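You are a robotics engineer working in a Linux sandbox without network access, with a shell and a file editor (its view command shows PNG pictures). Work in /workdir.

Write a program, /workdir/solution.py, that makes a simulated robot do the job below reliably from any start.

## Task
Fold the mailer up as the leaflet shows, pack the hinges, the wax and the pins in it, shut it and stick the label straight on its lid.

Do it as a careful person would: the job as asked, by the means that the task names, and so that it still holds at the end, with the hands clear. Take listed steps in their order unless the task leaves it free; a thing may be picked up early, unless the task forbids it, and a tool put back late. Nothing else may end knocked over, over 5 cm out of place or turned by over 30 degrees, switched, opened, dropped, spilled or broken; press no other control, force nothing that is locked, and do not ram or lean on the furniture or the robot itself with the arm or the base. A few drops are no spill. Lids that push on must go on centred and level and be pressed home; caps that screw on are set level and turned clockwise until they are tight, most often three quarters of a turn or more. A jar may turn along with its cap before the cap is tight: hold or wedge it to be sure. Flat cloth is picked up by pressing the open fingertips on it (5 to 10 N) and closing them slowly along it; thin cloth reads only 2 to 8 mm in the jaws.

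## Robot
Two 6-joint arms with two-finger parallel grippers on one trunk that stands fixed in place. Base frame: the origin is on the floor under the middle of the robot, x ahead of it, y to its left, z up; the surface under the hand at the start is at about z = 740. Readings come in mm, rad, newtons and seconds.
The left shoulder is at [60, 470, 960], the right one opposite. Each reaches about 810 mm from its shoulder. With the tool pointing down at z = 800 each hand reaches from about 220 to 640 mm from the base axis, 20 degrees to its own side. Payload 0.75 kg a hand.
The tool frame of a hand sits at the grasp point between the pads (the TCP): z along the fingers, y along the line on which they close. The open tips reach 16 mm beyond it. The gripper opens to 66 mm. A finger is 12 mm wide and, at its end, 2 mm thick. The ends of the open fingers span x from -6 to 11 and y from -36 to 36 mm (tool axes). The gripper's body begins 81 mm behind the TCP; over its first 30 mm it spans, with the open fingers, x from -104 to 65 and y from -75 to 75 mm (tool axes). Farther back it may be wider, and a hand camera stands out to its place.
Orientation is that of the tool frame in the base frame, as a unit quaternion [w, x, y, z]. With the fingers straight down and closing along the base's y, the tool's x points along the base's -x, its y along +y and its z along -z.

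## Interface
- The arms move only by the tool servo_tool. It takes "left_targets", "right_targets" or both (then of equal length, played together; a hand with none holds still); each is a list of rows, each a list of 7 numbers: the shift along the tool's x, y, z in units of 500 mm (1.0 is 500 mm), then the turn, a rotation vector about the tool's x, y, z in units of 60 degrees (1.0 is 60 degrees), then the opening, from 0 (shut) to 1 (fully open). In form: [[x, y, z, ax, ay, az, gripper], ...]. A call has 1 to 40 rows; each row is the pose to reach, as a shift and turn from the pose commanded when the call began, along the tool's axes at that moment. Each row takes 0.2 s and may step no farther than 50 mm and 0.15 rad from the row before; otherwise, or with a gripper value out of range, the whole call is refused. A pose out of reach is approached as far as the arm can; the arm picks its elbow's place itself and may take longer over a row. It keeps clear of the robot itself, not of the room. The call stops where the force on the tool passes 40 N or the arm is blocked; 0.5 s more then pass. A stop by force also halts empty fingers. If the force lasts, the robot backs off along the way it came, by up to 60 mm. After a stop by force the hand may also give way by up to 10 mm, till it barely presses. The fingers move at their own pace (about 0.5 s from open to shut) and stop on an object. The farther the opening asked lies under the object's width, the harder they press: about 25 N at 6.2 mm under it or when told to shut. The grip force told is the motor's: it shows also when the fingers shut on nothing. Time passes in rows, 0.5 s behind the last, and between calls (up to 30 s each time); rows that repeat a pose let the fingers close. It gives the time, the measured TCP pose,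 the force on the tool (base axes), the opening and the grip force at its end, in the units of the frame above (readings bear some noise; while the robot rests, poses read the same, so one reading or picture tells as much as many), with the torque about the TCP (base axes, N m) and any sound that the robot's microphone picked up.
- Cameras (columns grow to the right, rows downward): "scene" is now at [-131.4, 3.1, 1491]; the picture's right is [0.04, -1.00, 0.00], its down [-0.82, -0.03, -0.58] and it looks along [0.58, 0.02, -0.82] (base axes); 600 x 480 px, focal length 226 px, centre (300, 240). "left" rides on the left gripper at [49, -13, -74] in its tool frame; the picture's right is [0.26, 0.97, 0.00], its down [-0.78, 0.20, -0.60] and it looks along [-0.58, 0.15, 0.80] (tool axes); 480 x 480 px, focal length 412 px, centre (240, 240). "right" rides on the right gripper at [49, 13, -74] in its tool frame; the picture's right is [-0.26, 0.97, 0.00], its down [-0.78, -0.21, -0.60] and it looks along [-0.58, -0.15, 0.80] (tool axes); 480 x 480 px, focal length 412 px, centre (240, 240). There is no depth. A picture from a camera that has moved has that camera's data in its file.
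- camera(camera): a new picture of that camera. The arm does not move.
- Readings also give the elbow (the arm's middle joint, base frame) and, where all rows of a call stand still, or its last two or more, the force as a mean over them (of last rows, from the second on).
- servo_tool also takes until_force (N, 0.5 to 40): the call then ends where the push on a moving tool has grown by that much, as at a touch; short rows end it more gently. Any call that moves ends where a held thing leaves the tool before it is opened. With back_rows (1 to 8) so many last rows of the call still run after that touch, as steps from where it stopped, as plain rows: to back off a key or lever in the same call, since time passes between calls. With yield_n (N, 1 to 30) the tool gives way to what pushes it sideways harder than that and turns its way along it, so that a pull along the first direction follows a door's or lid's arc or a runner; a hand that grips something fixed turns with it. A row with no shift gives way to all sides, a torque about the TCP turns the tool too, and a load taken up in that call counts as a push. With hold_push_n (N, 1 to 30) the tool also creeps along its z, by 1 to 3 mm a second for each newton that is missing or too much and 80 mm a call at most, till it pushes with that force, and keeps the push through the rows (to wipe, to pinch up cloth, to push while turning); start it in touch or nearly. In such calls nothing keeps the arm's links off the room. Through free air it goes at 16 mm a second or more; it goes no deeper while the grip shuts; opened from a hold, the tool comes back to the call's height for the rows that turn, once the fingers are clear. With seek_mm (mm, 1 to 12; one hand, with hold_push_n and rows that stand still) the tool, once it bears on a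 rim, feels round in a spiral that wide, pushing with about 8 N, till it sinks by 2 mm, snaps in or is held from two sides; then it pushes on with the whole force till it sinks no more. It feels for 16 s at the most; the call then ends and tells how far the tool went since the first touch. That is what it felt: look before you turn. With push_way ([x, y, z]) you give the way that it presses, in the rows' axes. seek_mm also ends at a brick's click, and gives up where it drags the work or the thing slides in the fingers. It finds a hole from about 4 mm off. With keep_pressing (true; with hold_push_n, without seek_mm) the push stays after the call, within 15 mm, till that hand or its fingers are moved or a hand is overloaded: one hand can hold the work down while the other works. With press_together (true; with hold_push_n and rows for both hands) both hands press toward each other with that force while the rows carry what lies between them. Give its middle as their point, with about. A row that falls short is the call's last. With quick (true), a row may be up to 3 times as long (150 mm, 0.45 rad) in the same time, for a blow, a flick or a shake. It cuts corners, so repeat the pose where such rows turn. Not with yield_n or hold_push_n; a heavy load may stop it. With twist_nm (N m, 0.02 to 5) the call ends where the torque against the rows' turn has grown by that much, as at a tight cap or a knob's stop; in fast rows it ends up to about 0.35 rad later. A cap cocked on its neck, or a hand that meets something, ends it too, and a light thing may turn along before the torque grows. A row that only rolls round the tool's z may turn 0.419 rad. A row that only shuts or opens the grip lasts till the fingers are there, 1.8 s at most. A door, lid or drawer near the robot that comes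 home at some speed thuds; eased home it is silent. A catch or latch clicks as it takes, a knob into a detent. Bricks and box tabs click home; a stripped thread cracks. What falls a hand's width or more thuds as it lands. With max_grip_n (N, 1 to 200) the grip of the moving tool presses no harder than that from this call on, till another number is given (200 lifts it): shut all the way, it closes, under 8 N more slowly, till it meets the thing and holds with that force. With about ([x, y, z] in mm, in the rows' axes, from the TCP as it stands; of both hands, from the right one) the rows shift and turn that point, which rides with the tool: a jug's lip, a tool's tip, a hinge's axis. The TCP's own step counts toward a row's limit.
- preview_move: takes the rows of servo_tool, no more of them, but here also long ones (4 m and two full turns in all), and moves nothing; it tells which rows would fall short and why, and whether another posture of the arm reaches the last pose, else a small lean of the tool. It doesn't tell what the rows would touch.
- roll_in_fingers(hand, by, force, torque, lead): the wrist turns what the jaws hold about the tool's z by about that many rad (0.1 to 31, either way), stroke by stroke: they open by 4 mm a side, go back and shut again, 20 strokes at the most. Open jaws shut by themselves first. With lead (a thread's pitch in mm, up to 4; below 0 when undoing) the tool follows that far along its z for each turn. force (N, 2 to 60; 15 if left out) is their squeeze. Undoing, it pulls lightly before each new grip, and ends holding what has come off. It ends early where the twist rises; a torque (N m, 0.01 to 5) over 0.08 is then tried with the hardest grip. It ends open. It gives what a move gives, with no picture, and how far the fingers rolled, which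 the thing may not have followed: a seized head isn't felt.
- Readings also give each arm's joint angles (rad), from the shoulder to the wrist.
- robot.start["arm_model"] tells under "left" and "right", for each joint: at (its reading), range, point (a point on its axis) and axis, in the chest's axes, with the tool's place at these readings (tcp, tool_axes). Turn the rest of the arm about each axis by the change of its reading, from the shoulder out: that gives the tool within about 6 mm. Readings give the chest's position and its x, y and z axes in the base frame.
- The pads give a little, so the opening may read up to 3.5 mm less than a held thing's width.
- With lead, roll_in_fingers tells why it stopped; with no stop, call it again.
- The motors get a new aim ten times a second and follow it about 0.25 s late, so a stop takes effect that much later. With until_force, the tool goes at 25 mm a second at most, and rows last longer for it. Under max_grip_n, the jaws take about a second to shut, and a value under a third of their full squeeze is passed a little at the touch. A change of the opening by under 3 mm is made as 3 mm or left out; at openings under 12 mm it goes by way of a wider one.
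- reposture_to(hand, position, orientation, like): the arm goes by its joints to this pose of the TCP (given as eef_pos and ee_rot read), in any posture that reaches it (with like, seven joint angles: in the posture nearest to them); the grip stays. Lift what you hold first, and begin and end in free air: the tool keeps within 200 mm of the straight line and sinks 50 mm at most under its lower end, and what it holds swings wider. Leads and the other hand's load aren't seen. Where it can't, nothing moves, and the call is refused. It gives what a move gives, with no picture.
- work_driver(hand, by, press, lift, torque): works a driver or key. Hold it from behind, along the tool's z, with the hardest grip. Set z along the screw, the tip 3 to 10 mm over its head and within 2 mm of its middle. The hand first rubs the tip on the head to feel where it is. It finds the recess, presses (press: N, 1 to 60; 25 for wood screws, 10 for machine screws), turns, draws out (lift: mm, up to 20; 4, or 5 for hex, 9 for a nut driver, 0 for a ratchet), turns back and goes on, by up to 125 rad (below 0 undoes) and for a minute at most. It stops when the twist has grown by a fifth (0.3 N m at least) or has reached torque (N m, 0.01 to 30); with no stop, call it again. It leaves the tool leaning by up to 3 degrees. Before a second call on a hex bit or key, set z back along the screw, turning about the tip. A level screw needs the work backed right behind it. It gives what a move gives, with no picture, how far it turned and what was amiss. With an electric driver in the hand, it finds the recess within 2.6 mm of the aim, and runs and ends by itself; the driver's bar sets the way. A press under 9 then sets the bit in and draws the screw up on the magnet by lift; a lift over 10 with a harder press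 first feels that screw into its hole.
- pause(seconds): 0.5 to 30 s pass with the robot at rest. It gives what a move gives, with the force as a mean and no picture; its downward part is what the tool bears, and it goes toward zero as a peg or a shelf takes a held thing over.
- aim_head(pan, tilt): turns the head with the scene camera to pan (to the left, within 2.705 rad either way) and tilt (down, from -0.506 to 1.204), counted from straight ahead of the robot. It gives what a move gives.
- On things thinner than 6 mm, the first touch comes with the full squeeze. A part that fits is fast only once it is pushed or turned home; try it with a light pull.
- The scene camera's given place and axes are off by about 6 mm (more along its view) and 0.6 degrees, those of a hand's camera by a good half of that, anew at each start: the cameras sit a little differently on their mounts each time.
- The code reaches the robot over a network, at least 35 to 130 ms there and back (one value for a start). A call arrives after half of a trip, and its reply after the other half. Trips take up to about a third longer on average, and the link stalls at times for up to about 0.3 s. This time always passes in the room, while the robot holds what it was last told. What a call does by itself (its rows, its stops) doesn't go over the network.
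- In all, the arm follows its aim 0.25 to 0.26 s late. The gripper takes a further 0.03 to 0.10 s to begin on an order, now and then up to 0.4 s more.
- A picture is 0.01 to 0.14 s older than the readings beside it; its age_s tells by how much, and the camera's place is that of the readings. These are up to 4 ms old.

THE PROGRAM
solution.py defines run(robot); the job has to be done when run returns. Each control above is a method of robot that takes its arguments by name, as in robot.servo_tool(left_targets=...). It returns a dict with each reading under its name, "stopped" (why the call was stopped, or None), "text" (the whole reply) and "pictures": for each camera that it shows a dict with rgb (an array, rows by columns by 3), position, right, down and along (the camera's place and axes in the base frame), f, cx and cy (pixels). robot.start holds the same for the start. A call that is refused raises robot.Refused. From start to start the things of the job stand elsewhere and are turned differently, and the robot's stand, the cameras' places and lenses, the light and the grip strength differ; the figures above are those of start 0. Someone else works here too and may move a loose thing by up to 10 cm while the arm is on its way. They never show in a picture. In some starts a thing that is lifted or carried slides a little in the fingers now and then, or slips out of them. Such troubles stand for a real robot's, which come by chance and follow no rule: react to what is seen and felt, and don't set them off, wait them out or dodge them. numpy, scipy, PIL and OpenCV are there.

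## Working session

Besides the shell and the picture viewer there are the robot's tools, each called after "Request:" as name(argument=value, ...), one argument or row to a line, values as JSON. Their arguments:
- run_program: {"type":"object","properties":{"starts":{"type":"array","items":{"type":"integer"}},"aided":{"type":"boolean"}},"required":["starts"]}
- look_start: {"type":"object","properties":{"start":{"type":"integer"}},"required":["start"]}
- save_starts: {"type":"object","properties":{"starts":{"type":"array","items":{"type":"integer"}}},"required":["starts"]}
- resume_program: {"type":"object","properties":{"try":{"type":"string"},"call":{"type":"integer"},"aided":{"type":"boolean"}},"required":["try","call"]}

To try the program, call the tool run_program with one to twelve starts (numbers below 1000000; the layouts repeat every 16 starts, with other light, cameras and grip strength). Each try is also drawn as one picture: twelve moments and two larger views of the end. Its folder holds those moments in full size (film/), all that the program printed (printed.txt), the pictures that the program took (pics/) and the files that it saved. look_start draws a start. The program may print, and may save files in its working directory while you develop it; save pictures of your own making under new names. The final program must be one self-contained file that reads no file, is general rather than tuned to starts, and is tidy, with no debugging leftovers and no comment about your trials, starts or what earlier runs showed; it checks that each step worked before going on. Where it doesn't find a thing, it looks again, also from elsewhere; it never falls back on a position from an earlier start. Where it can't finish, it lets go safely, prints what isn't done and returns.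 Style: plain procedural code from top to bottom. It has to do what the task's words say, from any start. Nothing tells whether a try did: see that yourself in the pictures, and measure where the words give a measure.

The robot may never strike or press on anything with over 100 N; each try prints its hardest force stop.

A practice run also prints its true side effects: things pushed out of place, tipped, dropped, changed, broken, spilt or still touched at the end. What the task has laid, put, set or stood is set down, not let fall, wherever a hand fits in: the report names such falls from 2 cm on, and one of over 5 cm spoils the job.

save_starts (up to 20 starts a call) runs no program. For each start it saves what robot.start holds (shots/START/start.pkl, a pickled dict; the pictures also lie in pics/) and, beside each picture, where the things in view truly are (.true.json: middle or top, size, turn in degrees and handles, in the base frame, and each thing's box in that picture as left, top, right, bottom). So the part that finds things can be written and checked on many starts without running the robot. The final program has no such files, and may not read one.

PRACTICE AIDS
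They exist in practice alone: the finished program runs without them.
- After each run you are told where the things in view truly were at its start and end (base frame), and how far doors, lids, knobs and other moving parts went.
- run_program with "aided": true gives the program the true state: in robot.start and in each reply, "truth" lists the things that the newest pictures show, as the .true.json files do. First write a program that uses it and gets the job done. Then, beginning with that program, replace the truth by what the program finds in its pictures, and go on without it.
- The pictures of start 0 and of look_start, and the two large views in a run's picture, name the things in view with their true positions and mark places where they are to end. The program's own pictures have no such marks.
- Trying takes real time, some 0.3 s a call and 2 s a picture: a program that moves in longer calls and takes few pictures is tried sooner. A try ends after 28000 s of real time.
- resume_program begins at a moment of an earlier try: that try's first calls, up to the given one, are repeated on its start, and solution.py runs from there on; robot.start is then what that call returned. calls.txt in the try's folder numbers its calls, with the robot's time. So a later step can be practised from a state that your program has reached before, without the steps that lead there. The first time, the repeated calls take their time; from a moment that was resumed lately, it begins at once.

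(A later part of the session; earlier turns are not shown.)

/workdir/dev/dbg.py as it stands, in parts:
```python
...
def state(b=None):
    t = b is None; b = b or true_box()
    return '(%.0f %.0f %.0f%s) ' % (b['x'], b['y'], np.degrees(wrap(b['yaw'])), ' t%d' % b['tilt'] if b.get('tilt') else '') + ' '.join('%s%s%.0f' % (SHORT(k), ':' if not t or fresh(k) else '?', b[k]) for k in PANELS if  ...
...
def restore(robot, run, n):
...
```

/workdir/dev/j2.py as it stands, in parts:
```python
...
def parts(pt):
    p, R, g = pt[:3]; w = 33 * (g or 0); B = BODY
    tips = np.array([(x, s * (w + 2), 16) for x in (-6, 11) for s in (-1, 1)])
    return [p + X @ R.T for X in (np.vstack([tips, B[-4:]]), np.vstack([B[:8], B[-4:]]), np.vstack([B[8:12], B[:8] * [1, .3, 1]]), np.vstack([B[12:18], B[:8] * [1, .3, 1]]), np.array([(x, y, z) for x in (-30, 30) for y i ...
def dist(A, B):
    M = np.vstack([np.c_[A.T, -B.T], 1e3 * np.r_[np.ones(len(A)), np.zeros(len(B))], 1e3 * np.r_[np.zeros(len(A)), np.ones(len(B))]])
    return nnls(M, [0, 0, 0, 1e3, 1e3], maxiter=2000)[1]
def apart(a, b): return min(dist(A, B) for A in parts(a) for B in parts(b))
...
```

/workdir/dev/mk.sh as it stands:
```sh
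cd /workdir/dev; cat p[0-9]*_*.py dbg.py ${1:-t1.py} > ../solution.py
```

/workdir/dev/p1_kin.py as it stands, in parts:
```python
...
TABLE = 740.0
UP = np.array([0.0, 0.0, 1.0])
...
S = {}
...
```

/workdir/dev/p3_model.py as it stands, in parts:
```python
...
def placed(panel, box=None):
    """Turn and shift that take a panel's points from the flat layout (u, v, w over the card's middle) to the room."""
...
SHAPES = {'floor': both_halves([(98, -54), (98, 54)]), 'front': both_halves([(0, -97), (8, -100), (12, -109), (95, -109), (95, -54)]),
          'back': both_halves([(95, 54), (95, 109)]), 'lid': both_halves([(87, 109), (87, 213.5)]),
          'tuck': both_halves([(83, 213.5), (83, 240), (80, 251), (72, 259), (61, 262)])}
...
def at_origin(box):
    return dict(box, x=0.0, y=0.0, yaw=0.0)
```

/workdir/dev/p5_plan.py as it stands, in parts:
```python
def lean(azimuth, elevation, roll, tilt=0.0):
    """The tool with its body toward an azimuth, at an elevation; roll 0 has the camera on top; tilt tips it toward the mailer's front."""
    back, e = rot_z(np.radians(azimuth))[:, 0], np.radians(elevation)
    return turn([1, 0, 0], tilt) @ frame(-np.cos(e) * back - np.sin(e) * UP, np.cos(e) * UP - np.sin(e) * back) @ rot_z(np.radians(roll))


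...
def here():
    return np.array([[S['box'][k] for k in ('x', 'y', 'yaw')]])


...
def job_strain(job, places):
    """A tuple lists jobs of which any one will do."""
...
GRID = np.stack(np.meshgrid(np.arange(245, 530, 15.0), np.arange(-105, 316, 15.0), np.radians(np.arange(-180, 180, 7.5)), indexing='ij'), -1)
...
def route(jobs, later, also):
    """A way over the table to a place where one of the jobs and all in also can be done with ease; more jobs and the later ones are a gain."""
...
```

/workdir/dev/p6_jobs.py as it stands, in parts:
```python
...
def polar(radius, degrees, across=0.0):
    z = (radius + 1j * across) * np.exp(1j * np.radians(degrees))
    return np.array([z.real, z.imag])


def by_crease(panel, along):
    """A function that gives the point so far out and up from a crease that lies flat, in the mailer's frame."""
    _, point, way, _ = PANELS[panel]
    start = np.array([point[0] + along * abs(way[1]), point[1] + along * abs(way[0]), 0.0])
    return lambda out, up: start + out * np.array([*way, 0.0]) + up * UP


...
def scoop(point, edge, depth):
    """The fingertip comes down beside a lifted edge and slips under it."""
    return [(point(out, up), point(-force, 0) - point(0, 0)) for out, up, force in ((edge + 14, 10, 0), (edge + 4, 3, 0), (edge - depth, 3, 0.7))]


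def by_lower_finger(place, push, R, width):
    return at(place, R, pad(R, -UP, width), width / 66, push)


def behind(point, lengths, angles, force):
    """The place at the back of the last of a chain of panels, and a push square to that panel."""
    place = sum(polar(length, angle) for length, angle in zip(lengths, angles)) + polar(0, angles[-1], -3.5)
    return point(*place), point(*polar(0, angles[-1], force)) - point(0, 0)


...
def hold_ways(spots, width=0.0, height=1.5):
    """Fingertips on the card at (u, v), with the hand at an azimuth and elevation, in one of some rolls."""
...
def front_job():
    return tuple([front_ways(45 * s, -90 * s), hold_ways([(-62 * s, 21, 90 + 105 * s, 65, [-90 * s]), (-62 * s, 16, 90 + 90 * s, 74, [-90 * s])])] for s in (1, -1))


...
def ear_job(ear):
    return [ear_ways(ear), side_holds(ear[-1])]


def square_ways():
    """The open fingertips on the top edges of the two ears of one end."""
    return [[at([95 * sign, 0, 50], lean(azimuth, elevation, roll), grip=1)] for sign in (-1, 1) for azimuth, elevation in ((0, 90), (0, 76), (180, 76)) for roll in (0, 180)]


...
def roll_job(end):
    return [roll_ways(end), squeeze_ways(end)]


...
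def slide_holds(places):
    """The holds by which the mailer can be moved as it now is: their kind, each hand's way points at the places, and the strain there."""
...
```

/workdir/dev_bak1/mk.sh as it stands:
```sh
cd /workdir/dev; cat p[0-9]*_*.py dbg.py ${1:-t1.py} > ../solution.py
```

```bash
cd /workdir; python dev/sm.py '113_start18' 616 687 w,grip | cut -c1-200 | head -22;  python dev/sm.py '113_start25' 714 858 w,grip | cut -c1-200 | head -36; ls runs/113_start16 | head -30; ls runs/113_start16/pics | wc -l
```

```text
== 113_start18 =(397 28 76) 
616 ROLL_SIDE -, + Sr5N[-2 1 -4] (396 31 76) o-87 t-67 i-32 
641 w m r [-78 24 57] [ 0 0 -1] F [-2 -1 19] g0/23 l [ 36 -14 1] [ 6 0 -1] F [-4 -4 17] g0/0 | [ 3 -5] 0 o-88 t-73 i-32 
644 w m r [-77 25 57] [ 1 1 -1] F [-2 -1 17] g0/24 l [-76 -23 92] [0 1 2] F [4 7 0] g66/0 | [ 3 -5] 0 o-89 t-75 i-30 
649 w m r [-77 25 57] [ 1 1 -1] F [-1 -1 17] g0/24 l [-78 -23 61] [1 1 2] F [3 2 4] g66/0 | [ 3 -5] 0 o-89 t-74 i-40 
651 w m r [-77 25 57] [ 1 1 -1] F [-2 0 20] g0/23 l [-86 -24 48] [1 0 1] F [7 8 4] g66/0 | [ 3 -5] 0 o-90 t-72 i-64 
653 w m r [-77 25 57] [ 1 1 -1] F [-1 -1 18] g0/23 l [-85 -24 34] [2 0 0] F [2 3 8] g44/6 | [ 4 -6] 0 o-90 t-70 i-80 
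655 w m r [-81 25 70] [-3 1 -2] F [ 3 0 -4] g0/23 l [-88 -22 34] [-1 2 0] F [1 1 6] g42/2 | [ 2 -2] 1 o-88 t-70 i-83 
657 w m r [-81 25 70] [-3 1 -2] F [ 2 -1 -4] g0/23 l [-99 -28 38] [ 2 -4 9] F [ 7 7 15] g19/10 | [ 0 -8] 0 o-90 t-68 i-110 grip l 17.8 26.8 
659 w j r [-81 25 70] [-3 1 -2] F [ 2 -1 -5] g0/23 l [-99 -28 38] [ 2 -4 9] F [ 6 5 17] g18/27 | [ 0 -8] 0 o-90 t-65 i-115 
661 w j r [-81 24 71] [-3 0 -1] F [ 2 0 -4] g0/24 l [-99 -29 38] [ 1 -5 9] F [ 4 4 14] g18/8 | [ 0 -9] 0 o-90 t-65 i-115 
663 w m r [-78 22 58] [ 0 -2 0] F [-3 2 3] g0/24 l [-99 -29 38] [ 1 -5 9] F [ 3 3 14] g18/8 | [ 0 -9] 0 o-90 t-65 i-115 
665 w m r [-78 23 57] [ 0 -1 -1] F [ 3 -1 14] g0/23 l [-100 -29 38] [ 1 -5 9] F [ 1 1 12] g18/8 | [ 0 -9] 0 o-90 t-66 i-114 
667 w m r [-79 23 57] [-1 -1 -1] F [ 2 -1 16] g0/23 l [-101 -29 37] [ 0 -5 8] F [ 1 0 11] g19/8 | [ 0 -8] 0 o-90 t-68 i-112 
669 w m r [-79 23 57] [-1 -1 -1] F [ 6 -1 20] g0/23 l [-101 -29 37] [ 0 -5 8] F [-1 -1 10] g19/8 | [ 0 -8] 0 o-90 t-69 i-111 
671 w m r [-79 23 57] [-1 -1 -1] F [ 5 -1 20] g0/23 l [-101 -29 37] [ 0 -5 8] F [ 3 5 11] g20/7 | [ 0 -8] 0 o-90 t-72 i-108 
673 w m r [-80 23 56] [-2 -1 -2] F [ 7 -4 24] g0/23 l [-101 -29 37] [ 0 -5 7] F [ 0 3 11] g20/8 | [ 0 -8] 0 o-90 t-75 i-105 ! None ['heard: click, click'] 
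675 w m r [-80 23 56] [-2 -1 -2] F [ 6 -3 27] g0/23 l [-101 -28 37] [ 0 -4 8] F [ 0 3 10] g21/7 | [-1 -8] 1 o-90 t-80 i-100 
677 w j r [-82 23 54] [-4 -1 -4] F [ 4 -2 27] g0/23 l [-96 -24 24] [ 5 0 -6] F [0 1 2] g50/0 | [-1 -7] 1 o-90 t-95 i-85 =(395 22 78) fr87 ba87 i-85 
686 ROLL_SIDE +
== 113_start25 =(345 46 -97) ba79 Sl2N[-3 -1 -1] (345 43 -98) o-84 t-61 i-35 
743 w m l [-74 22 56] [ 4 -2 -2] F [ 0 1 22] g0/24 r [ 35 -16 0] [ 5 -2 -2] F [-6 2 16] g0/0 | [3 8] -1 o-88 t-75 i-28 
746 w m l [-74 22 56] [ 4 -2 -2] F [ 0 2 20] g0/24 r [-75 -24 91] [1 0 2] F [ 7 -3 0] g66/0 | [3 8] -1 o-89 t-76 i-26 
749 w m l [-74 22 57] [ 4 -2 -1] F [ 0 0 23] g0/24 r [-79 -24 63] [0 0 4] F [ 6 -2 4] g66/0 | [3 8] -1 o-90 t-73 i-36 
751 w m l [-74 22 56] [ 4 -2 -2] F [ 1 2 19] g0/24 r [-87 -24 48] [1 0 2] F [ 8 -3 3] g66/0 | [3 8] -1 o-89 t-81 i-53 
753 w m l [-73 22 56] [ 5 -2 -2] F [ 3 4 17] g0/24 r [-86 -25 33] [ 1 -1 -2] F [1 0 4] g43/5 | [3 8] -1 o-90 t-82 i-68 
755 w m l [-80 21 70] [-2 -3 -2] F [ 1 2 -4] g0/24 r [-87 -29 33] [ 0 -5 -1] F [ 2 -1 5] g43/3 | [2 6] 1 o-89 t-83 i-69 
757 w m l [-80 21 70] [-2 -3 -2] F [ 1 2 -4] g0/24 r [-101 -26 35] [ 0 -2 5] F [ 9 -4 13] g20/14 | [-1 6] 0 o-90 t-69 i-111 grip r 19.2 32.2 
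759 w j l [-80 21 70] [-2 -3 -2] F [ 1 2 -4] g0/24 r [-101 -26 35] [ 0 -2 5] F [ 8 -3 12] g19/32 | [-2 6] 0 o-90 t-67 i-113 
761 w j l [-80 21 71] [-2 -3 -1] F [ 0 3 -4] g0/24 r [-101 -27 35] [ 0 -3 6] F [-1 0 2] g20/8 | [-2 6] 0 o-90 t-67 i-113 
763 w m l [-79 25 59] [-1 1 1] F [-1 -4 3] g0/24 r [-101 -27 35] [ 0 -3 6] F [ 0 -1 1] g20/8 | [-2 6] 0 o-90 t-67 i-113 ! None ['heard: click, click'] 
765 w m l [-79 25 56] [-1 1 -2] F [ 2 4 16] g0/24 r [-102 -27 35] [-1 -3 6] F [-4 1 2] g20/7 | [-3 6] 1 o-90 t-80 i-101 
767 w j l [-79 25 56] [-1 1 -2] F [ 2 4 16] g0/24 r [-102 -28 35] [-1 -4 6] F [-1 -1 0] g50/0 | [-3 6] 1 o-90 t-83 i-97 =(343 49 -97) fr88 ba88 i-96 
775 ROLL_SIDE + jl25/25>350,15,82 grip l 1.9 16.6 =(358 15 82) Sl3N[2 0 -2] (358 13 82) fe+89 o+86 t+65 i+31 
823 w m l [78 25 55] [ 0 1 -3] F [ 2 1 20] g0/26 r [-35 -13 0] [-5 1 -2] F [ 4 -1 17] g0/26 | [-4 -8] -1 o-90 t-84 i-96 o+86 t+95 i+16 
826 w m l [77 25 54] [-1 1 -4] F [-1 -2 18] g0/25 r [ 75 -23 91] [-1 1 2] F [-6 3 1] g66/0 | [-4 -8] -1 o+87 t+98 i+16 
831 w m l [77 25 54] [-1 1 -4] F [ 2 -1 20] g0/26 r [ 78 -23 60] [-1 1 1] F [-6 3 2] g66/0 | [-4 -8] -1 o+88 t+99 i+16 
833 w m l [76 25 54] [-2 1 -4] F [-1 -2 17] g0/25 r [ 86 -23 46] [-2 1 -1] F [-7 3 3] g66/0 | [-4 -8] -1 o+88 t+98 i+35 
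835 w m l [76 26 54] [-2 2 -4] F [ 0 -1 17] g0/26 r [ 86 -22 32] [-1 2 -3] F [ 2 -1 2] g43/3 | [-4 -8] -1 o+89 t+98 i+53 
837 w m l [79 26 70] [ 1 2 -2] F [-1 -3 -4] g0/25 r [ 88 -18 31] [ 1 6 -3] F [ 2 -1 4] g42/1 | [-2 -2] -1 o+89 t+98 i+54 
839 w m l [79 25 71] [ 1 1 -1] F [-1 -2 -4] g0/26 r [101 -22 37] [1 2 7] F [-8 4 12] g19/8 | [ 2 -7] -1 o+90 t+80 i+100 grip r 18.2 33.1 
841 w j l [79 25 71] [ 1 1 -1] F [-1 -3 -3] g0/26 r [102 -23 37] [1 1 8] F [-9 5 13] g18/33 | [ 2 -7] -1 o+90 t+77 i+104 
843 w j l [79 25 71] [ 1 1 -1] F [-1 -2 -3] g0/26 r [101 -22 37] [1 2 8] F [-2 2 2] g19/8 | [ 2 -7] -1 o+90 t+78 i+103 
845 w m l [79 24 58] [1 0 0] F [1 3 3] g0/26 r [101 -22 37] [1 2 8] F [-3 1 0] g19/9 | [ 2 -7] -1 o+90 t+78 i+103 ! None ['heard: click, click'] 
847 w m l [79 24 56] [ 1 0 -2] F [-3 -4 15] g0/25 r [101 -22 37] [0 2 8] F [-1 0 0] g19/8 | [ 2 -7] -1 o+90 t+80 i+101 
849 w j l [80 24 55] [ 2 0 -3] F [-2 -4 14] g0/26 r [102 -22 37] [2 2 8] F [ 1 -1 0] g50/0 | [ 2 -6] -1 o+90 t+89 i+91 =(357 20 82) i+89 
857 PACK wax
calls.txt
film
film.png
log.txt
mark_0.pkl
mark_120.pkl
mark_162.pkl
mark_244.pkl
mark_328.pkl
mark_366.pkl
mark_40.pkl
mark_403.pkl
mark_455.pkl
mark_488.pkl
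mark_566.pkl
mark_617.pkl
mark_628.pkl
mark_639.pkl
mark_711.pkl
mark_781.pkl
mark_851.pkl
mark_917.pkl
mark_984.pkl
pics
printed.txt
solution.py
views_0162.pkl
views_0187.pkl
views_0203.pkl
views_0244.pkl
424
```

```bash
cd /workdir; for s in 5 7 16 18 19 25 27 28 31; do echo "== $s"; awk '/FOLD_BACK/{on=1} /ROLL_SIDE/{on=0} on' runs/113_start$s/log.txt | grep -E "FOLD_|SQUARE|stroke|seen" | sed 's/  */ /g' | python -c "
import sys,re
out=[];cur=None
for l in sys.stdin:
    w=l.split()
    if w[1].isupper(): cur=w[1][5:7] if w[1].startswith('FOLD') else 'SQ'; out.append('|'+cur); continue
    g=dict(re.findall(r' ([a-z]+[-+]?):(-?\d+)',l))
    if w[1]=='stroke':
        if cur in('BA','FR'): out.append('s%s %s%s %s'%(w[2],re.search(r'e (\[.*?\])',l)[1].replace(' ',','),re.search(r'F (\[.*?\])',l)[1].replace(' ',','),g.get('back' if cur=='BA' else 'front')))
        else: out.append('s%s/%s'%(g.get('front','?'),g.get('back','?')))
    else:
        t='=%s/%s'%(g.get('front','?'),g.get('back','?'))
        if cur in('EA','SQ'): t+='(%s)'%','.join(g.get(k,'') for k in('fe-','be-','fe+','be+'))
        if not out or out[-1]!=t: out.append(t)
print(' '.join(out))
"; done
```

```text
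== 5
|BA =?/? s1N [-1,1,-1][-1,7,0] 96 s12N [,1,1,-1][-1,18,16] 142 =?/80 |FR =?/79 =?/78 =10/77 s5N [-1,-1,-1][,1,-8,3] 116 =67/76 |FR s9N [-3,-1,-1][,4,-8,7] 140 =83/76 =82/76 =82/75 =83/75 =83/74 |EA s83/71 =83/71(,85,,-4) |EA =82/70(,85,,-4) s82/72 =82/72(,85,,84) |EA =82/72(,85,,84) s74/72 =?/72(,85,86,84) |EA =78/68(,85,86,84) s76/68 =76/68(85,85,86,84) |SQ =84/80(85,85,71,73) |SQ =84/80(85,85,70,68)
== 7
|BA =?/? s1N [0,1,0][-2,7,1] 95 s10N [0,2,0][-3,18,18] 143 =?/82 |FR =?/80 =7/79 =21/79 s3N [-3,-1,-1][,3,-9,4] 133 =79/78 =78/76 =78/75 |EA =78/75(,-10,,-10) s78/71 =78/71(,88,,-10) |EA s72/71 =72/71(86,88,,-10) |EA =72/69(86,88,,-10) =71/68(86,88,,-10) s71/72 =71/72(86,88,,89) |EA s70/72 =70/72(86,88,84,89) |SQ =79/82(86,88,68,73) |SQ =79/82(86,88,68,72)
== 16
|BA =?/? s1N [,1,2,-1][-4,6,-1] 95 s14N [,1,2,-2][-7,21,17] 144 =?/82 |FR =?/80 =16/72 s4N [-1,-1,1][,2,-8,5] 127 =75/72 =75/71 |EA =73/70(,-10,,-10) s73/70 =73/70(,86,,-10) |EA s70/70 =70/70(86,86,,-10) |EA =70/70(86,86,,-10) =69/68(86,86,,-10) s69/73 =69/73(86,86,,86) |EA =69/73(86,86,,86) s69/73 =69/73(86,86,86,86) |SQ =76/82(86,86,81,77) |SQ =76/82(86,86,76,69)
== 18
|BA =?/? s1N [,0,2,-2][-3,7,1] 96 s14N [,1,2,-2][-6,19,18] 145 =?/83 |FR =16/82 =?/80 s5N [-8,6,1][,0,-5,3] 134 =79/79 =78/77 |EA =76/77(,-12,,-12) s76/72 =76/72(,87,,-12) |EA =76/72(,87,,-12) s73/72 =73/72(86,87,,-12) |EA =73/72(86,87,,-12) =73/73(86,87,,-12) s73/73 =73/73(86,87,,87) |EA s72/73 =72/73(86,87,86,87) |SQ =80/83(86,87,69,70) |SQ =79/80(86,87,69,70)
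== 19
|BA =?/? s1N [1,1,0][-2,7,0] 94 s12N [,0,2,-1][-3,20,18] 143 =?/81 |FR =?/78 =7/78 =18/74 s4N [-1,-2,-2][,2,-10,2] 122 =71/74 |EA s71/73 =71/73(,-8,,85) |EA =69/73(,-8,,85) s69/70 =69/70(,86,,85) |EA =68/70(,86,,85) s67/70 =67/70(82,86,,85) |EA
== 25
|BA =?/? s0N [-1,2,-2][-3,5,1] 96 s13N [,0,2,-2][-8,18,21] 146 =?/84 |FR =?/83 =?/82 =6/81 =18/71 s5N [-2,0,-2][-1,-8,3] 111 =66/72 |FR s7N [-5,-2,-1][-1,-9,6] 140 =83/72 =83/87 =83/84 =83/80 |EA s83/76 =83/76(,,,86) |EA =83/76(,,,86) =83/74(,,,86) s83/74 =83/74(,86,,86) |EA =82/74(,86,,86) s76/74 =76/74(86,86,,86) |EA =76/73(86,86,,86) =76/74(86,86,,86) s74/74 =74/74(86,86,83,86) |SQ =84/85(86,86,83,86)
== 27
|BA =?/? s1N [-1,1,0][-2,6,0] 96 s13N [,2,1,-1][-3,19,18] 146 =?/83 |FR =?/83 =?/82 =17/81 s6N [-2,-1,-2][,1,-9,2] 120 =70/80 =70/78 =68/78 =68/77 |EA =66/72(,-13,,-13) =66/73(,-13,,-13) s66/73 =66/73(,84,,-13) |EA s67/73 =67/73(82,84,,-13) |EA =67/74(82,84,,-13) =66/74(82,84,,-13) =66/75(82,84,,-13) s66/74 =66/74(82,84,,84) |EA =65/71(82,84,,84) =65/73(82,84,,84) s66/73 =66/73(82,84,81,84) |SQ =71/83(82,82,81,84) |SQ =70/83(76,82,81,84)
== 28
|BA =?/? s1N [,1,1,-1][-3,6,1] 96 s13N [,3,2,-2][-5,18,9] 145 =?/78 |FR =13/77 =13/76 s4N [,1,-3,-1][,-6,-11,8] 136 =80/76 =80/70 |EA s80/69 =80/69(,84,,-8) |EA =78/69(,84,,-8) =78/70(,84,,-8) s78/70 =78/70(,84,,87) |EA s72/70 =72/70(,84,83,87) |EA =72/71(,84,83,87) =72/67(,84,83,87) s74/67 =74/67(84,84,83,87) |SQ =81/79(84,84,72,80) |SQ =78/79(84,,67,75)
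== 31
|BA =?/? s1N [-2,0,-1][-1,4,0] 97 s11N [1,2,2][-5,17,20] 142 =?/82 |FR =?/80 =?/79 =19/79 s2N [-1,0,2][,1,-7,4] 122 =72/78 =72/77 =72/75 |EA s72/73 =72/73(,-10,,83) |EA =71/70(,-10,,83) =71/69(,-10,,83) s71/72 =71/72(,85,,83) |EA s68/72 =68/72(86,85,,83) |EA
```

```bash
cd /workdir; cat dev/j2.py; cat dev/sim.py; python dev/sm.py '113_start25' PACK 99999 item,X,nl | cut -c1-200 | head -40
```

```text
exec(open('/workdir/dev/off.py').read())
from scipy.optimize import nnls
fake_heights(7); S['box'].update(front=22., back=84., lid=-30., tuck=20.)
def parts(pt):
    p, R, g = pt[:3]; w = 33 * (g or 0); B = BODY
    tips = np.array([(x, s * (w + 2), 16) for x in (-6, 11) for s in (-1, 1)])
    return [p + X @ R.T for X in (np.vstack([tips, B[-4:]]), np.vstack([B[:8], B[-4:]]), np.vstack([B[8:12], B[:8] * [1, .3, 1]]), np.vstack([B[12:18], B[:8] * [1, .3, 1]]), np.array([(x, y, z) for x in (-30, 30) for y in (-30, 30) for z in (-100, -220)]))]
def dist(A, B):
    M = np.vstack([np.c_[A.T, -B.T], 1e3 * np.r_[np.ones(len(A)), np.zeros(len(B))], 1e3 * np.r_[np.zeros(len(A)), np.ones(len(B))]])
    return nnls(M, [0, 0, 0, 1e3, 1e3], maxiter=2000)[1]
def apart(a, b): return min(dist(A, B) for A in parts(a) for B in parts(b))
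for job in front_job():
    print([[round(min(apart(pt, hold[0]) for pt in way[-3:])) for hold in job[1]] for way in job[0]])
job = back_job()
print([[(round(min(apart(pt, hold[0]) for pt in way)), round(apart(way[-1], hold[1]))) for hold in job[1]] for way in job[0]])
import sys, time, pickle, json, glob
src = ''.join(open(f).read() for f in sorted(glob.glob('/workdir/dev/p[0-9]*_*.py'), key=lambda f: f.split('/')[-1].replace('_', '0 ') ))
off = open('/workdir/dev/off.py').read().replace("exec(open('/workdir/solution.py').read())", '')
exec(src); exec(off)
np.set_printoptions(precision=0, suppress=True)
real_map, real_look = map_things, look
for n in map(int, sys.argv[1:] or range(16)):
    t0 = time.time(); map_things, look = real_map, real_look
    fake_heights(n); T = S['T']; H = S['heights']
    S['heights'] = H * ((H > 40) | (MAP_Y > 470)); S['bulk'] = np.maximum(S['heights'], cv2.dilate(S['heights'] * (S['heights'] > 40), disk(5)))
    out = []; S['trained'] = ['left']
    def nop(*a, **k): return True
    for f in 'park look map_things locate move travel settle wait press_on lift_off stroke follow together find_item peel_label lay_label back_out'.split(): globals()[f] = nop
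    S['reply'] = dict(S['reply'], left_gripper_force=9, right_gripper_force=9)
    def jaws(*a): S['clicks'] += 2; return 0
    if 'rc' not in globals(): rc, rp = choose, plan_slide
    def choose(job):
        r = rc(job); out.append('%s%s%.0f' % (sys._getframe(1 + (sys._getframe(1).f_code.co_name == 'take_up')).f_code.co_name.replace('fold_', '')[:3], r[0][0].upper(), 10 * job_strain(job, here())[0])); return r
    def plan_slide(path, f):
        r = rp(path, f); n = len(next(iter(r[2].values()))); out.append('%s%s(%.0f,%.0f,%.0f)' % (r[1][0], '>' if n == len(path) else '~', *(path[n - 1] * [1, 1, 57.3]))); return r
    try:
        nv = len(blank_views('right')[0]); out.append('v%d/%d' % (len(blank_views('left')[0]), nv))
        if nv < 100: bring([middle_job()], [[pinch_ways('tuck')], back_job()]); out.append('v%d' % len(blank_views('right')[0]))
        S['trained'].append('right'); S['label'] = np.r_[T['label']['centre'][:2], np.radians(T['label']['yaw'])]; S['label_grips'] = label_grips()
        fold_back(0); S['box'].update({'tuck': 20., 'back ear-': -18., 'back ear+': -18.}); fold_front(0); lift_flaps('inner-', 'inner+')
        work('ear', lambda: under(65, 'back ear-', 'front ear-', 'back ear+', 'front ear+'), fold_ear, 10)
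        square_up(0); work('roll', unrolled, roll_side, 7)
        bring([pack_job()], [wing_job('-'), wing_job('+'), tuck_job(), shut_job(), label_job()]); out.append('pack')
        work('wing', lambda: under(79, 'wing-', 'wing+'), fold_wing, 6)
        fold_tuck(0); tuck_in(0); press_lid(); out.append('lab%.0f' % (10 * job_strain(label_job(), here())[0])); choose([rub_ways(), lid_holds()])
    except Failed as e: out.append('FAILED %s' % e)
    print(n, '%.0fs' % (time.time() - t0), sum('(' in o for o in out), ' '.join(out), flush=True)
== 113_start25 
857 PACK wax 
859 item wax [667.5 458.4] 20 (array([-7.5, 1.4]), 0, [740.0, 760.0], 0) 
865 item wax [667.1 458.4] 20 (array([-7.9, 1.4]), 0, [740.0, 760.0], 0) 
869 =(357 20 82) 
875 item wax [667.3 458.6] 20 (array([-7.7, 1.6]), 0, [740.0, 760.0], 0) 
879 =(357 20 82) 
885 item wax [667.5 458.5] 20 (array([-7.5, 1.5]), 0, [740.0, 760.0], 0) 
889 =(357 20 82) 
894 item wax [667.1 458.6] 20 (array([-7.9, 1.6]), 0, [740.0, 760.0], 0) 
898 =(357 20 82) 
903 item wax [667.5 458.5] 20 (array([-7.5, 1.5]), 0, [740.0, 760.0], 0) 
907 =(357 20 82) 
910 X pack the wax could not be packed 
910 BACK_OUT 
910 END (357 20 82) front:89 bac
```

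```bash
cd /workdir; python dev/sm.py '113_start25' CLEAR CALIB item,X,nl | cut -c1-200 | head -30; python dev/sm.py '113_start19' 500 99999 X,route,by | cut -c1-600; python dev/sm.py '113_start31' 480 99999 X,route,by | cut -c1-600;  python dev/sm.py '113_start8' FOLD_BACK 99999 X,route,by | cut -c1-400; for s in 19 31 8; do cat runs/113_start$s/printed.txt; done
```

```text
== 113_start25 
40 CLEAR_TABLE 
43 item wax [577.7 463.5] 20 (array([-6.3, 0.5]), 0, [740.0, 760.0], 0) 
47 item hinges [261.2 507.3] 26 (array([-5.8, -0.7]), 0, [740.0, 766.0], 0) 
51 item pins [481.6 398.2] 24 (array([-6.4, 0.2]), 0, [740.0, 764.0], 0) 
53 shift wax 0.22 0.26 [402. 640. 764.] 
62 item wax [668.7 458. ] 20 (array([-6.3, 1. ]), 0, [740.0, 760.0], 0) 
66 item wax [668.8 458.1] 20 (array([-6.2, 1.1]), 0, [740.0, 760.0], 0) 
70 item wax [668.8 457.6] 20 (array([-6.2, 0.6]), 0, [740.0, 760.0], 0) 
72 shift pins 0.05 0.24 [402. 640. 768.] 
90 item pins [400. 639.] 24 (array([-6., 0.]), 0, [740.0, 764.0], 0)
== 113_start19 route 2 [380. 30. -97.5] jl2/2>380,30,-98 =(378 32 -97) by left 0.37 Sl2N[-1 -1 0] (377 31 -96) fr67 fe-139 =(377 30 -96) fr67 fe-82 
552 FOLD_EAR front ear+ route 7 [350. 120. -75.] X plan_slide no hand can slide the mailer on X fold_ear no hand can slide the mailer on 
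555 BACK_OUT 
555 END (377 30 -96) front:67 ba
== 113_start31 =(371 30 -104) ba69 li-32 by left 0.33 Sl2N[-1 0 2] (369 28 -103) be-143 =(368 28 -103) be-85 i+25 
519 FOLD_EAR front ear-, front e by left 0.35 Sl1N[1 -2 0] (367 27 -103) fr68 fe-145 =(367 27 -103) fr68 fe-86 
552 FOLD_EAR front ear+ route 9 [395. 135. -82.5] X plan_slide no hand can slide the mailer on X fold_ear no hand can slide the mailer on 
555 BACK_OUT 
555 END (367 27 -103) front:68 b
== 113_start8 
236 FOLD_BACK back 
236 PINCH_UP tuck by left 0.44 =(447 -31 30) tu22 route 7 [455. 45. -22.5] plr6/7>455,45,-15 =(442 22 -2) o--6 route 2 [470. 30. -7.5] plr2/2>470,30,-8 =(456 38 -4) by left 0.90 Sl6N[-3 -5 5] (455 36 -4 t4) fr4 ba94 li9 Sl18N[1 2 1] (457 32 -5) ba141 li-24 tu17 be--14 be+-14 =(459 30 -5) ba79 li-22 tu18 
355 FOLD_FRONT front 
355 PINCH_UP front route 14 [410. 210. -97.5] jl14/14>410,210,-98 =(399 217 -96) ba75 by left 0.48 =(409 216 -98) 
390 PINCH_UP front by left 0.44 =(424 214 -100) 
406 PINCH_UP front by left 0.39 =(436 213 -101) 
423 PINCH_UP front by left 0.35 =(447 210 -102) X fold_front a flap would not lift off the table 
439 BACK_OUT 
440 END (447 210 -102) back:73 l
Not done, from this step on: no hand can slide the mailer on
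Not done, from this step on: no hand can slide the mailer on
Not done, from this step on: a flap would not lift off the table
```

```bash
cd /workdir; cat dev/off.py; sh dev/mk.sh; cat > dev/j3.py <<'E'
exec(open('/workdir/dev/off.py').read())
import sys
for run_, n in (('113_start19', 552), ('113_start31', 552)):
    restore(NoRobot, run_, n)
    print(state(S['box']))
    ears = ['front ear+']
    path = route([ear_job(e) for e in ears], [[square_ways()], roll_job('-'), roll_job('+')], ())
    path = np.vstack([here(), path[1:]])
    print(path * [1, 1, 57.3])
    np.set_printoptions(precision=2)
    for kind, hands, strains in slide_holds(path):
        if strains[:3].min() < 1.3: print(kind, list(hands), strains)
    print([job_strain(ear_job(e), here()) for e in ears])
E
cd /tmp && python /workdir/dev/j3.py
```

```text
import pickle, sys, time, json, glob
exec(open('/workdir/solution.py').read())
from PIL import Image
class Fake:
    Refused = KeyboardInterrupt
    def __init__(s, n): s.start = pickle.load(open(f'/workdir/shots/{n}/start.pkl', 'rb')); s.pics = s.start['pictures']
    def camera(s, camera): return dict(s.start, pictures=s.pics)
def true_things(n): return {t['name']: t for c in ('left', 'right', 'scene') for t in json.load(open(f'/workdir/shots/{n}/pics/000_{c}.true.json'))['things']}
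def fake_heights(n):
    begin(Fake(n)); T = S['T'] = true_things(n); m = T['mailer']
    S['box'] = dict({k: 0.0 for k in PANELS}, x=m['centre'][0], y=m['centre'][1], yaw=np.radians(m['yaw']))
    view = look('scene'); map_things(view); H = np.zeros(MAP_X.shape, np.float32)
    def put(c, size, yaw, h):
        P = np.array([(a * size[0] / 2, b * size[1] / 2, 0) for a, b in ((1, 1), (1, -1), (-1, -1), (-1, 1))]) @ rot_z(np.radians(yaw)).T + [c[0], c[1], 0]
        cv2.fillPoly(H, [np.round(cells(P)).astype(np.int32)], h)
    table, card = table_and_card(view)
    for k in ('hinges', 'wax', 'pins'): put(T[k]['centre'], T[k]['size'], T[k]['yaw'], T[k]['size'][2])
    L = T['label']; d = rot_z(np.radians(L['yaw']))[:, 1]
    put(L['centre'] + 48 * d, (120, 118), L['yaw'], 76); put(L['centre'], (90, 70), L['yaw'], 76)
    white = cv2.morphologyEx(((from_above(view, view['light']) > 140) & ~table & ~card & (MAP_X > 560) & (H == 0) & (np.abs(MAP_Y - 100) < 420)).astype(np.uint8), cv2.MORPH_OPEN, np.ones((3, 3)))
    k, lab, st, _ = cv2.connectedComponentsWithStats(white)
    for i in range(1, k):
        if st[i, 4] > 600:
            hull = cv2.convexHull(np.argwhere(lab == i)[:, ::-1].astype(np.int32)); cv2.fillPoly(H, [hull], 300)
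            x0 = MAP_X[lab == i].min()
            if x0 < 800: H[(MAP_X > x0 + 10) & (MAP_Y > -50) & (MAP_Y < 300)] = 300
    S['heights'] = cv2.dilate(H, disk(2))
    return view
def draw(im, box, col):
    for k, sh in SHAPES.items():
        R, p = placed(k, box); cv2.polylines(im, [np.round(cells(np.c_[sh, np.zeros(len(sh))] @ R.T + p)).astype(np.int32)], True, col, 1)
def montage(tiles, cols=4, name='m.png'):
    while len(tiles) % cols: tiles.append(0 * tiles[0])
    Image.fromarray(np.vstack([np.hstack(tiles[i:i + cols]) for i in range(0, len(tiles), cols)])).save('/workdir/' + name)
def load(f):
    j = json.load(open(f[:-4] + '.json')); rgb = cv2.GaussianBlur(np.asarray(Image.open(f).convert('RGB'), np.float32), (0, 0), 0.7) + 4
    g = (np.array(j['position']), pic_axes(j)); name = f[:-4].split('_')[-1]
    v = dict(name=name, rgb=rgb, f=j['f'], centre=np.array([j['cx'], j['cy']]) - 0.5, given=g, joints=None)
    if name != 'scene':
        R = g[1] @ S['mount'][name][1].T; v['joints'] = ik(name, g[0] - R @ S['mount'][name][0], R)
    return prepared(v)
def overlay(v, box, col=(255, 0, 0), im=None):
    im = np.ascontiguousarray(v['rgb'].clip(0, 255).astype(np.uint8)) if im is None else im
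    for k, sh in SHAPES.items():
        R, p = placed(k, box); cv2.polylines(im, [np.round(project(v, np.c_[sh, np.zeros(len(sh))] @ R.T + p).clip(-3000, 3000) * 16).astype(np.int32)], True, col, 1, cv2.LINE_AA, 4)
    return im
class NoRobot: start = None; Refused = KeyboardInterrupt
def log(*a): print(*a)
(378 25 -97) front:67 back:70 lid:-29 tuck:22 fe-:82 be-:86 i-:18 be+:85 i+:17
route 8 [350. 135. -75.]
[[378.3  25.3 -96.6]
 [395.   45.  -97.5]
 [395.   60.  -97.5]
 [395.   75.  -90. ]
 [395.   90.  -82.5]
 [380.  105.  -75. ]
 [365.  120.  -75. ]
 [350.  135.  -75. ]]
jaws ['left'] [9.   0.21 0.26 0.16 0.04 9.   9.   9.  ]
jaws ['right'] [9.   1.29 1.37 1.29 1.22 9.   9.   9.  ]
jaws ['left'] [9.   1.23 1.24 1.46 1.25 9.   9.   9.  ]
jaws ['right'] [9.   1.24 1.42 1.34 1.27 9.   9.   9.  ]
jaws ['left'] [1.3  1.29 1.27 1.27 1.11 9.   9.   9.  ]
jaws ['left'] [1.32 1.29 1.26 1.27 1.11 9.   9.   9.  ]
jaws ['left'] [9.   0.03 0.   0.   0.02 0.02 9.   9.  ]
jaws ['left'] [9.   1.24 1.26 1.38 1.4  1.24 9.   9.  ]
jaws ['right'] [9.   0.53 0.45 0.55 0.62 0.66 9.   9.  ]
jaws ['left'] [9.   0.   0.01 0.   0.   0.   9.   9.  ]
jaws ['left'] [9.   1.19 1.21 1.38 1.35 1.15 9.   9.  ]
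jaws ['right'] [9.   0.46 0.63 0.58 0.55 0.48 9.   9.  ]
jaws ['left'] [9.   1.14 1.19 1.12 0.98 0.81 9.   9.  ]
jaws ['left'] [9.   1.16 1.21 1.14 0.99 0.82 9.   9.  ]
jaws ['left'] [9.   0.74 0.56 0.68 0.79 0.81 0.57 9.  ]
jaws ['right'] [9.   1.04 1.1  1.31 0.95 0.95 0.91 9.  ]
jaws ['left'] [9.   1.14 1.18 1.28 1.38 1.36 1.29 9.  ]
jaws ['right'] [9.   0.82 0.75 0.87 0.93 0.93 0.9  9.  ]
[array([9.])]
(363 26 -104) front:68 back:72 lid:-32 tuck:23 fe-:86 be-:85 i-:16 be+:83 i+:25
route 24 [395.    45.    82.51]
[[ 362.73   25.68 -103.6 ]
 [ 365.     30.   -112.51]
 [ 365.     30.   -120.01]
 [ 380.     30.   -127.51]
 [ 395.     30.   -135.01]
 [ 395.     30.   -142.51]
 [ 395.     30.   -150.01]
 [ 395.     30.   -157.51]
 [ 395.     30.   -165.01]
 [ 395.     30.   -172.51]
 [ 395.     30.   -180.01]
 [ 395.     30.    172.51]
 [ 395.     30.    165.01]
 [ 410.     45.    157.51]
 [ 410.     45.    150.01]
 [ 410.     45.    142.51]
 [ 410.     45.    135.01]
 [ 410.     45.    127.51]
 [ 410.     45.    120.01]
 [ 410.     45.    112.51]
 [ 395.     45.    105.01]
 [ 395.     45.     97.51]
 [ 395.     45.     90.01]
 [ 395.     45.     82.51]]
jaws ['left'] [9.   0.49 0.62 0.7  0.73 0.72 0.66 0.56 0.43 0.67 0.89 1.08 1.24 1.46 1.33 1.21 1.1  1.3  1.52 1.78 1.82 2.04 2.23 2.39]
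jaws ['left'] [9.   0.8  0.63 0.71 0.73 0.72 0.65 0.55 0.41 0.26 0.1  0.   0.11 0.4  0.64 0.89 1.12 1.35 1.58 1.84 1.88 2.09 2.27 2.43]
jaws ['left'] [1.26 1.01 0.81 0.56 0.48 0.57 0.65 0.73 0.81 0.89 0.97 1.03 1.16 1.49 1.82 2.13 2.42 2.67 2.89 3.08 3.05 3.17 3.24 3.28]
jaws ['left'] [1.25 1.   0.8  0.55 0.29 0.08 0.   0.   0.   0.31 0.61 0.92 1.21 1.54 1.88 2.2  2.48 2.73 2.95 3.13 3.1  3.21 3.28 3.31]
jaws ['left'] [9.   9.   0.93 0.7  0.46 0.47 0.6  0.72 0.83 0.93 1.04 1.14 1.24 1.39 1.4  1.3  1.4  1.64 1.89 2.12 2.14 2.31 2.46 2.57]
jaws ['left'] [9.   9.   0.92 0.69 0.45 0.26 0.07 0.   0.   0.   0.   0.21 0.46 0.75 0.99 1.22 1.44 1.7  1.95 2.17 2.18 2.35 2.5  2.61]
jaws ['right'] [1.56 1.01 0.58 0.3  0.02 0.23 0.49 0.75 0.98 1.15 1.13 0.93 0.66 0.38 0.4  0.55 0.68 0.79 0.88 0.95 1.04 1.17 1.74 2.29]
jaws ['right'] [1.51 0.97 0.53 0.49 0.57 0.66 0.8  1.03 1.44 1.16 1.13 0.92 0.65 0.37 0.1  0.   0.   0.   0.   0.35 0.77 1.22 1.79 2.34]
[array([9.])]
```

```bash
cd /workdir; cat > dev/j4.py <<'E'
exec(open('/workdir/dev/j2.py').read().split("for job in")[0])
S['box'].update(front=20., back=78., lid=-30., tuck=20.)
S['heights'] *= 0; S['bulk'] *= 0
def fw(u, roll, az, el=46):
    point, (edge, height) = by_crease('front', u), polar(55, 20)
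    path = [(*s, 44) for s in scoop(point, edge, 11)]
    path += [(*behind(point, [r], [a], 4), w) for r, a, w in ((40, 34, 44), (41, 50, 44), (43, 70, 30), (43, 95, 0), (43, 120, 0), (44, 137, 0), (45, 150, 0), (45, 162, 0))]
    return [by_lower_finger(p, f, lean(az, el, roll), w) for p, f, w in path]
def card(pt, states):
    out = []
    for st in states:
        b = dict(at_origin(S['box']), **st)
        for k in ('front', 'back', 'lid', 'front ear-', 'front ear+', 'back ear-', 'back ear+', 'wing-', 'wing+', 'tuck'):
            R, p = placed(k, b); P = np.c_[SHAPES[k], np.zeros(len(SHAPES[k]))] @ R.T + p - UP * (TABLE + 1.5)
            out.append(min(dist(A, P) for A in parts(pt)))
    return min(out)
places = GRID[::2, ::2, ::2].reshape(-1, 3)
for uh, vh, az, el in ((-62, 21, 195, 65), (-62, 16, 180, 74), (-20, 25, 180, 65), (-20, 25, 190, 60), (-20, 25, 180, 55), (-20, 30, 190, 55), (-20, 25, 170, 60), (-30, 25, 180, 60)):
  for hr in (-90, 90, 0):
    hold = hold_ways([(uh, vh, az, el, [hr])])[0]
    c = card(hold[0], [dict(front=a) for a in (90, 120, 140, 162)])
    if c < 3: continue
    row = []
    for up in (uh, uh + 25, uh + 50, uh + 107):
        for azp in (-90, -70):
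            way = fw(up, -90, azp)
            cl = min(apart(pt, hold[0]) for pt in way[5:])
            row.append('%d' % cl)
        row.append('|')
    n = (job_strain([[fw(uh + 25, -90, a) for a in (-90, -70)], [hold]], places) < 0.75).sum()
    print(uh, vh, az, el, hr, 'card %.0f' % c, *row, n)
E
cd /tmp && python /workdir/dev/j4.py
```

```text
-62 16 180 74 -90 card 3 0 0 | 0 0 | 0 6 | 33 39 | 135
```

```bash
cd /workdir; python - <<'E'
s=open('dev/j4.py').read()
s=s[:s.index('def card')]+'''
def card(pt, states):
    out = {}
    for st in states:
        b = dict(at_origin(S['box']), **st)
        for k in ('front', 'back', 'lid', 'front ear-', 'back ear-', 'wing-', 'tuck'):
            R, p = placed(k, b); P = np.c_[SHAPES[k], np.zeros(len(SHAPES[k]))] @ R.T + p - UP * (TABLE + 1.5)
            out[k] = min([out.get(k, 99)] + [dist(A, P) for A in parts(pt)])
    return {k: round(v) for k, v in out.items() if v < 10}
for uh, vh, az, el, hr in ((-62, 21, 195, 65, -90), (-62, 16, 180, 74, -90), (-20, 25, 180, 65, -90), (-20, 28, 180, 55, -90),  (-20, 28, 180, 50, 0), (-20, 28, 180, 60, 0), (-20, 28, 180, 90, -90),(-20, 28, 180, 90, 0), (-20, 28, 180, 75, 0), (-20, 20, 90, 80, 0), (-20, 10, 90, 70, 180), (-20, 10, 90, 70, 0)):
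    hold = hold_ways([(uh, vh, az, el, [hr])])[0]
    row = []
    for up in (uh, uh + 25, uh + 50, uh + 107):
        for azp in (-90, -65):
            way = fw(up, -90, azp)
            row.append('/'.join('%d' % apart(way[k], hold[0]) for k in (7, 8, 10)))
        row.append('|')
    print(uh, vh, az, el, hr, card(hold[0], [dict(front=a) for a in (90, 120, 140, 162)]), *row)
'''
open('dev/j4.py','w').write(s)
E
cd /tmp && python /workdir/dev/j4.py
```

```text
-62 21 195 65 -90 {'front': 0, 'front ear-': 0} 0/0/0 0/0/0 | 0/0/0 2/0/0 | 0/0/0 12/6/12 | 38/38/41 64/63/58 |
-62 16 180 74 -90 {'front': 3, 'front ear-': 7} 0/0/0 0/0/0 | 0/0/0 3/0/0 | 0/0/0 18/16/6 | 46/38/33 56/48/41 |
-20 25 180 65 -90 {'front': 9, 'back': 10, 'lid': 0, 'back ear-': 9, 'wing-': 6} 0/0/0 0/0/0 | 0/0/0 19/11/10 | 10/10/10 39/30/20 | 64/57/52 74/67/60 |
-20 28 180 55 -90 {'front': 5, 'back': 5, 'lid': 0, 'front ear-': 8, 'back ear-': 4, 'wing-': 0} 0/0/0 17/9/8 | 7/4/4 36/29/19 | 31/29/20 49/40/30 | 82/76/68 89/83/77 |
-20 28 180 50 0 {'front': 0, 'back': 0, 'lid': 0, 'back ear-': 7, 'wing-': 0} 4/0/0 10/1/0 | 25/21/11 29/24/18 | 48/41/28 52/47/42 | 92/84/73 105/99/95 |
-20 28 180 60 0 {'front': 0, 'back': 0, 'lid': 0, 'wing-': 0} 0/0/0 0/0/0 | 13/9/4 18/12/9 | 37/27/14 40/37/33 | 78/72/62 88/82/77 |
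-20 28 180 90 -90 {'lid': 8} 0/0/0 0/0/0 | 0/0/0 0/0/0 | 0/0/0 0/0/1 | 18/18/19 47/43/33 |
-20 28 180 90 0 {'front': 6, 'back': 0, 'lid': 0} 0/0/0 0/0/0 | 0/0/0 0/0/0 | 0/0/0 4/3/2 | 40/31/25 56/46/37 |
-20 28 180 75 0 {'front': 3, 'back': 0, 'lid': 0} 0/0/0 0/0/0 | 0/0/0 1/0/0 | 19/15/8 23/19/16 | 56/50/42 67/59/52 |
-20 20 90 80 0 {'front': 6, 'lid': 0, 'tuck': 0} 7/0/0 0/0/0 | 7/0/0 7/0/0 | 8/0/0 17/7/1 | 44/33/22 52/42/32 |
-20 10 90 70 180 {'front': 0, 'lid': 0} 0/0/0 0/0/0 | 0/0/0 0/0/0 | 0/0/0 2/3/5 | 38/35/28 55/46/37 |
-20 10 90 70 0 {'front': 0, 'lid': 0} 16/5/0 6/0/0 | 16/5/0 14/4/0 | 16/5/0 25/15/6 | 48/38/27 55/46/36 |
```

```bash
cd /workdir; python - <<'E'
s=open('dev/j4.py').read()
s=s[:s.index('for uh, vh')]+'''
places = GRID[::2, ::2, ::2].reshape(-1, 3)
print('old', (job_strain(front_job()[0], places) < 0.75).sum(), (job_strain(front_job()[0], places) < 0.9).sum())
for uh, vh, az, el, hr in ((-25, 22, 180, 65, -90), (-25, 22, 180, 72, -90), (-25, 22, 170, 68, -90), (-25, 22, 187, 68, -90)):
    hold = hold_ways([(uh, vh, az, el, [hr])])[0]
    row = []
    for up in (uh + 50, uh + 62):
        for azp in (-80, -65, -50):
            way = fw(up, -90, azp)
            st = job_strain([[way], [hold]], places)
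            row.append('/'.join('%d' % apart(way[k], hold[0]) for k in (7, 8, 10)) + '(%d,%d)' % ((st < 0.75).sum(), (st < 0.9).sum()))
        row.append('|')
    print(uh, vh, az, el, hr, card(hold[0], [dict(front=a) for a in (90, 120, 140, 162)]), *row)
'''
open('dev/j4.py','w').write(s)
E
cd /tmp && python /workdir/dev/j4.py
```

```text
old 185 270
-25 22 180 65 -90 {'front': 6, 'lid': 1, 'wing-': 3} 20/19/12(108,160) 37/28/17(110,171) 38/30/21(99,159) | 31/28/17(108,174) 42/33/23(115,174) 46/37/29(106,169) |
-25 22 180 72 -90 {'front': 8, 'lid': 5} 5/5/8(108,165) 24/21/13(113,177) 32/23/15(109,170) | 17/17/13(108,176) 35/28/18(118,179) 39/31/23(116,177) |
-25 22 170 68 -90 {'back': 1, 'lid': 0, 'back ear-': 1, 'wing-': 6} 29/18/7(119,177) 33/23/13(121,186) 35/26/18(111,174) | 34/24/13(122,189) 38/29/20(125,190) 42/34/26(118,185) |
-25 22 187 68 -90 {'front': 1, 'lid': 8, 'front ear-': 5, 'wing-': 8} 1/1/4(99,154) 20/16/18(107,171) 36/28/20(103,166) | 12/12/15(101,167) 30/28/23(112,174) 44/36/27(110,173) |
```

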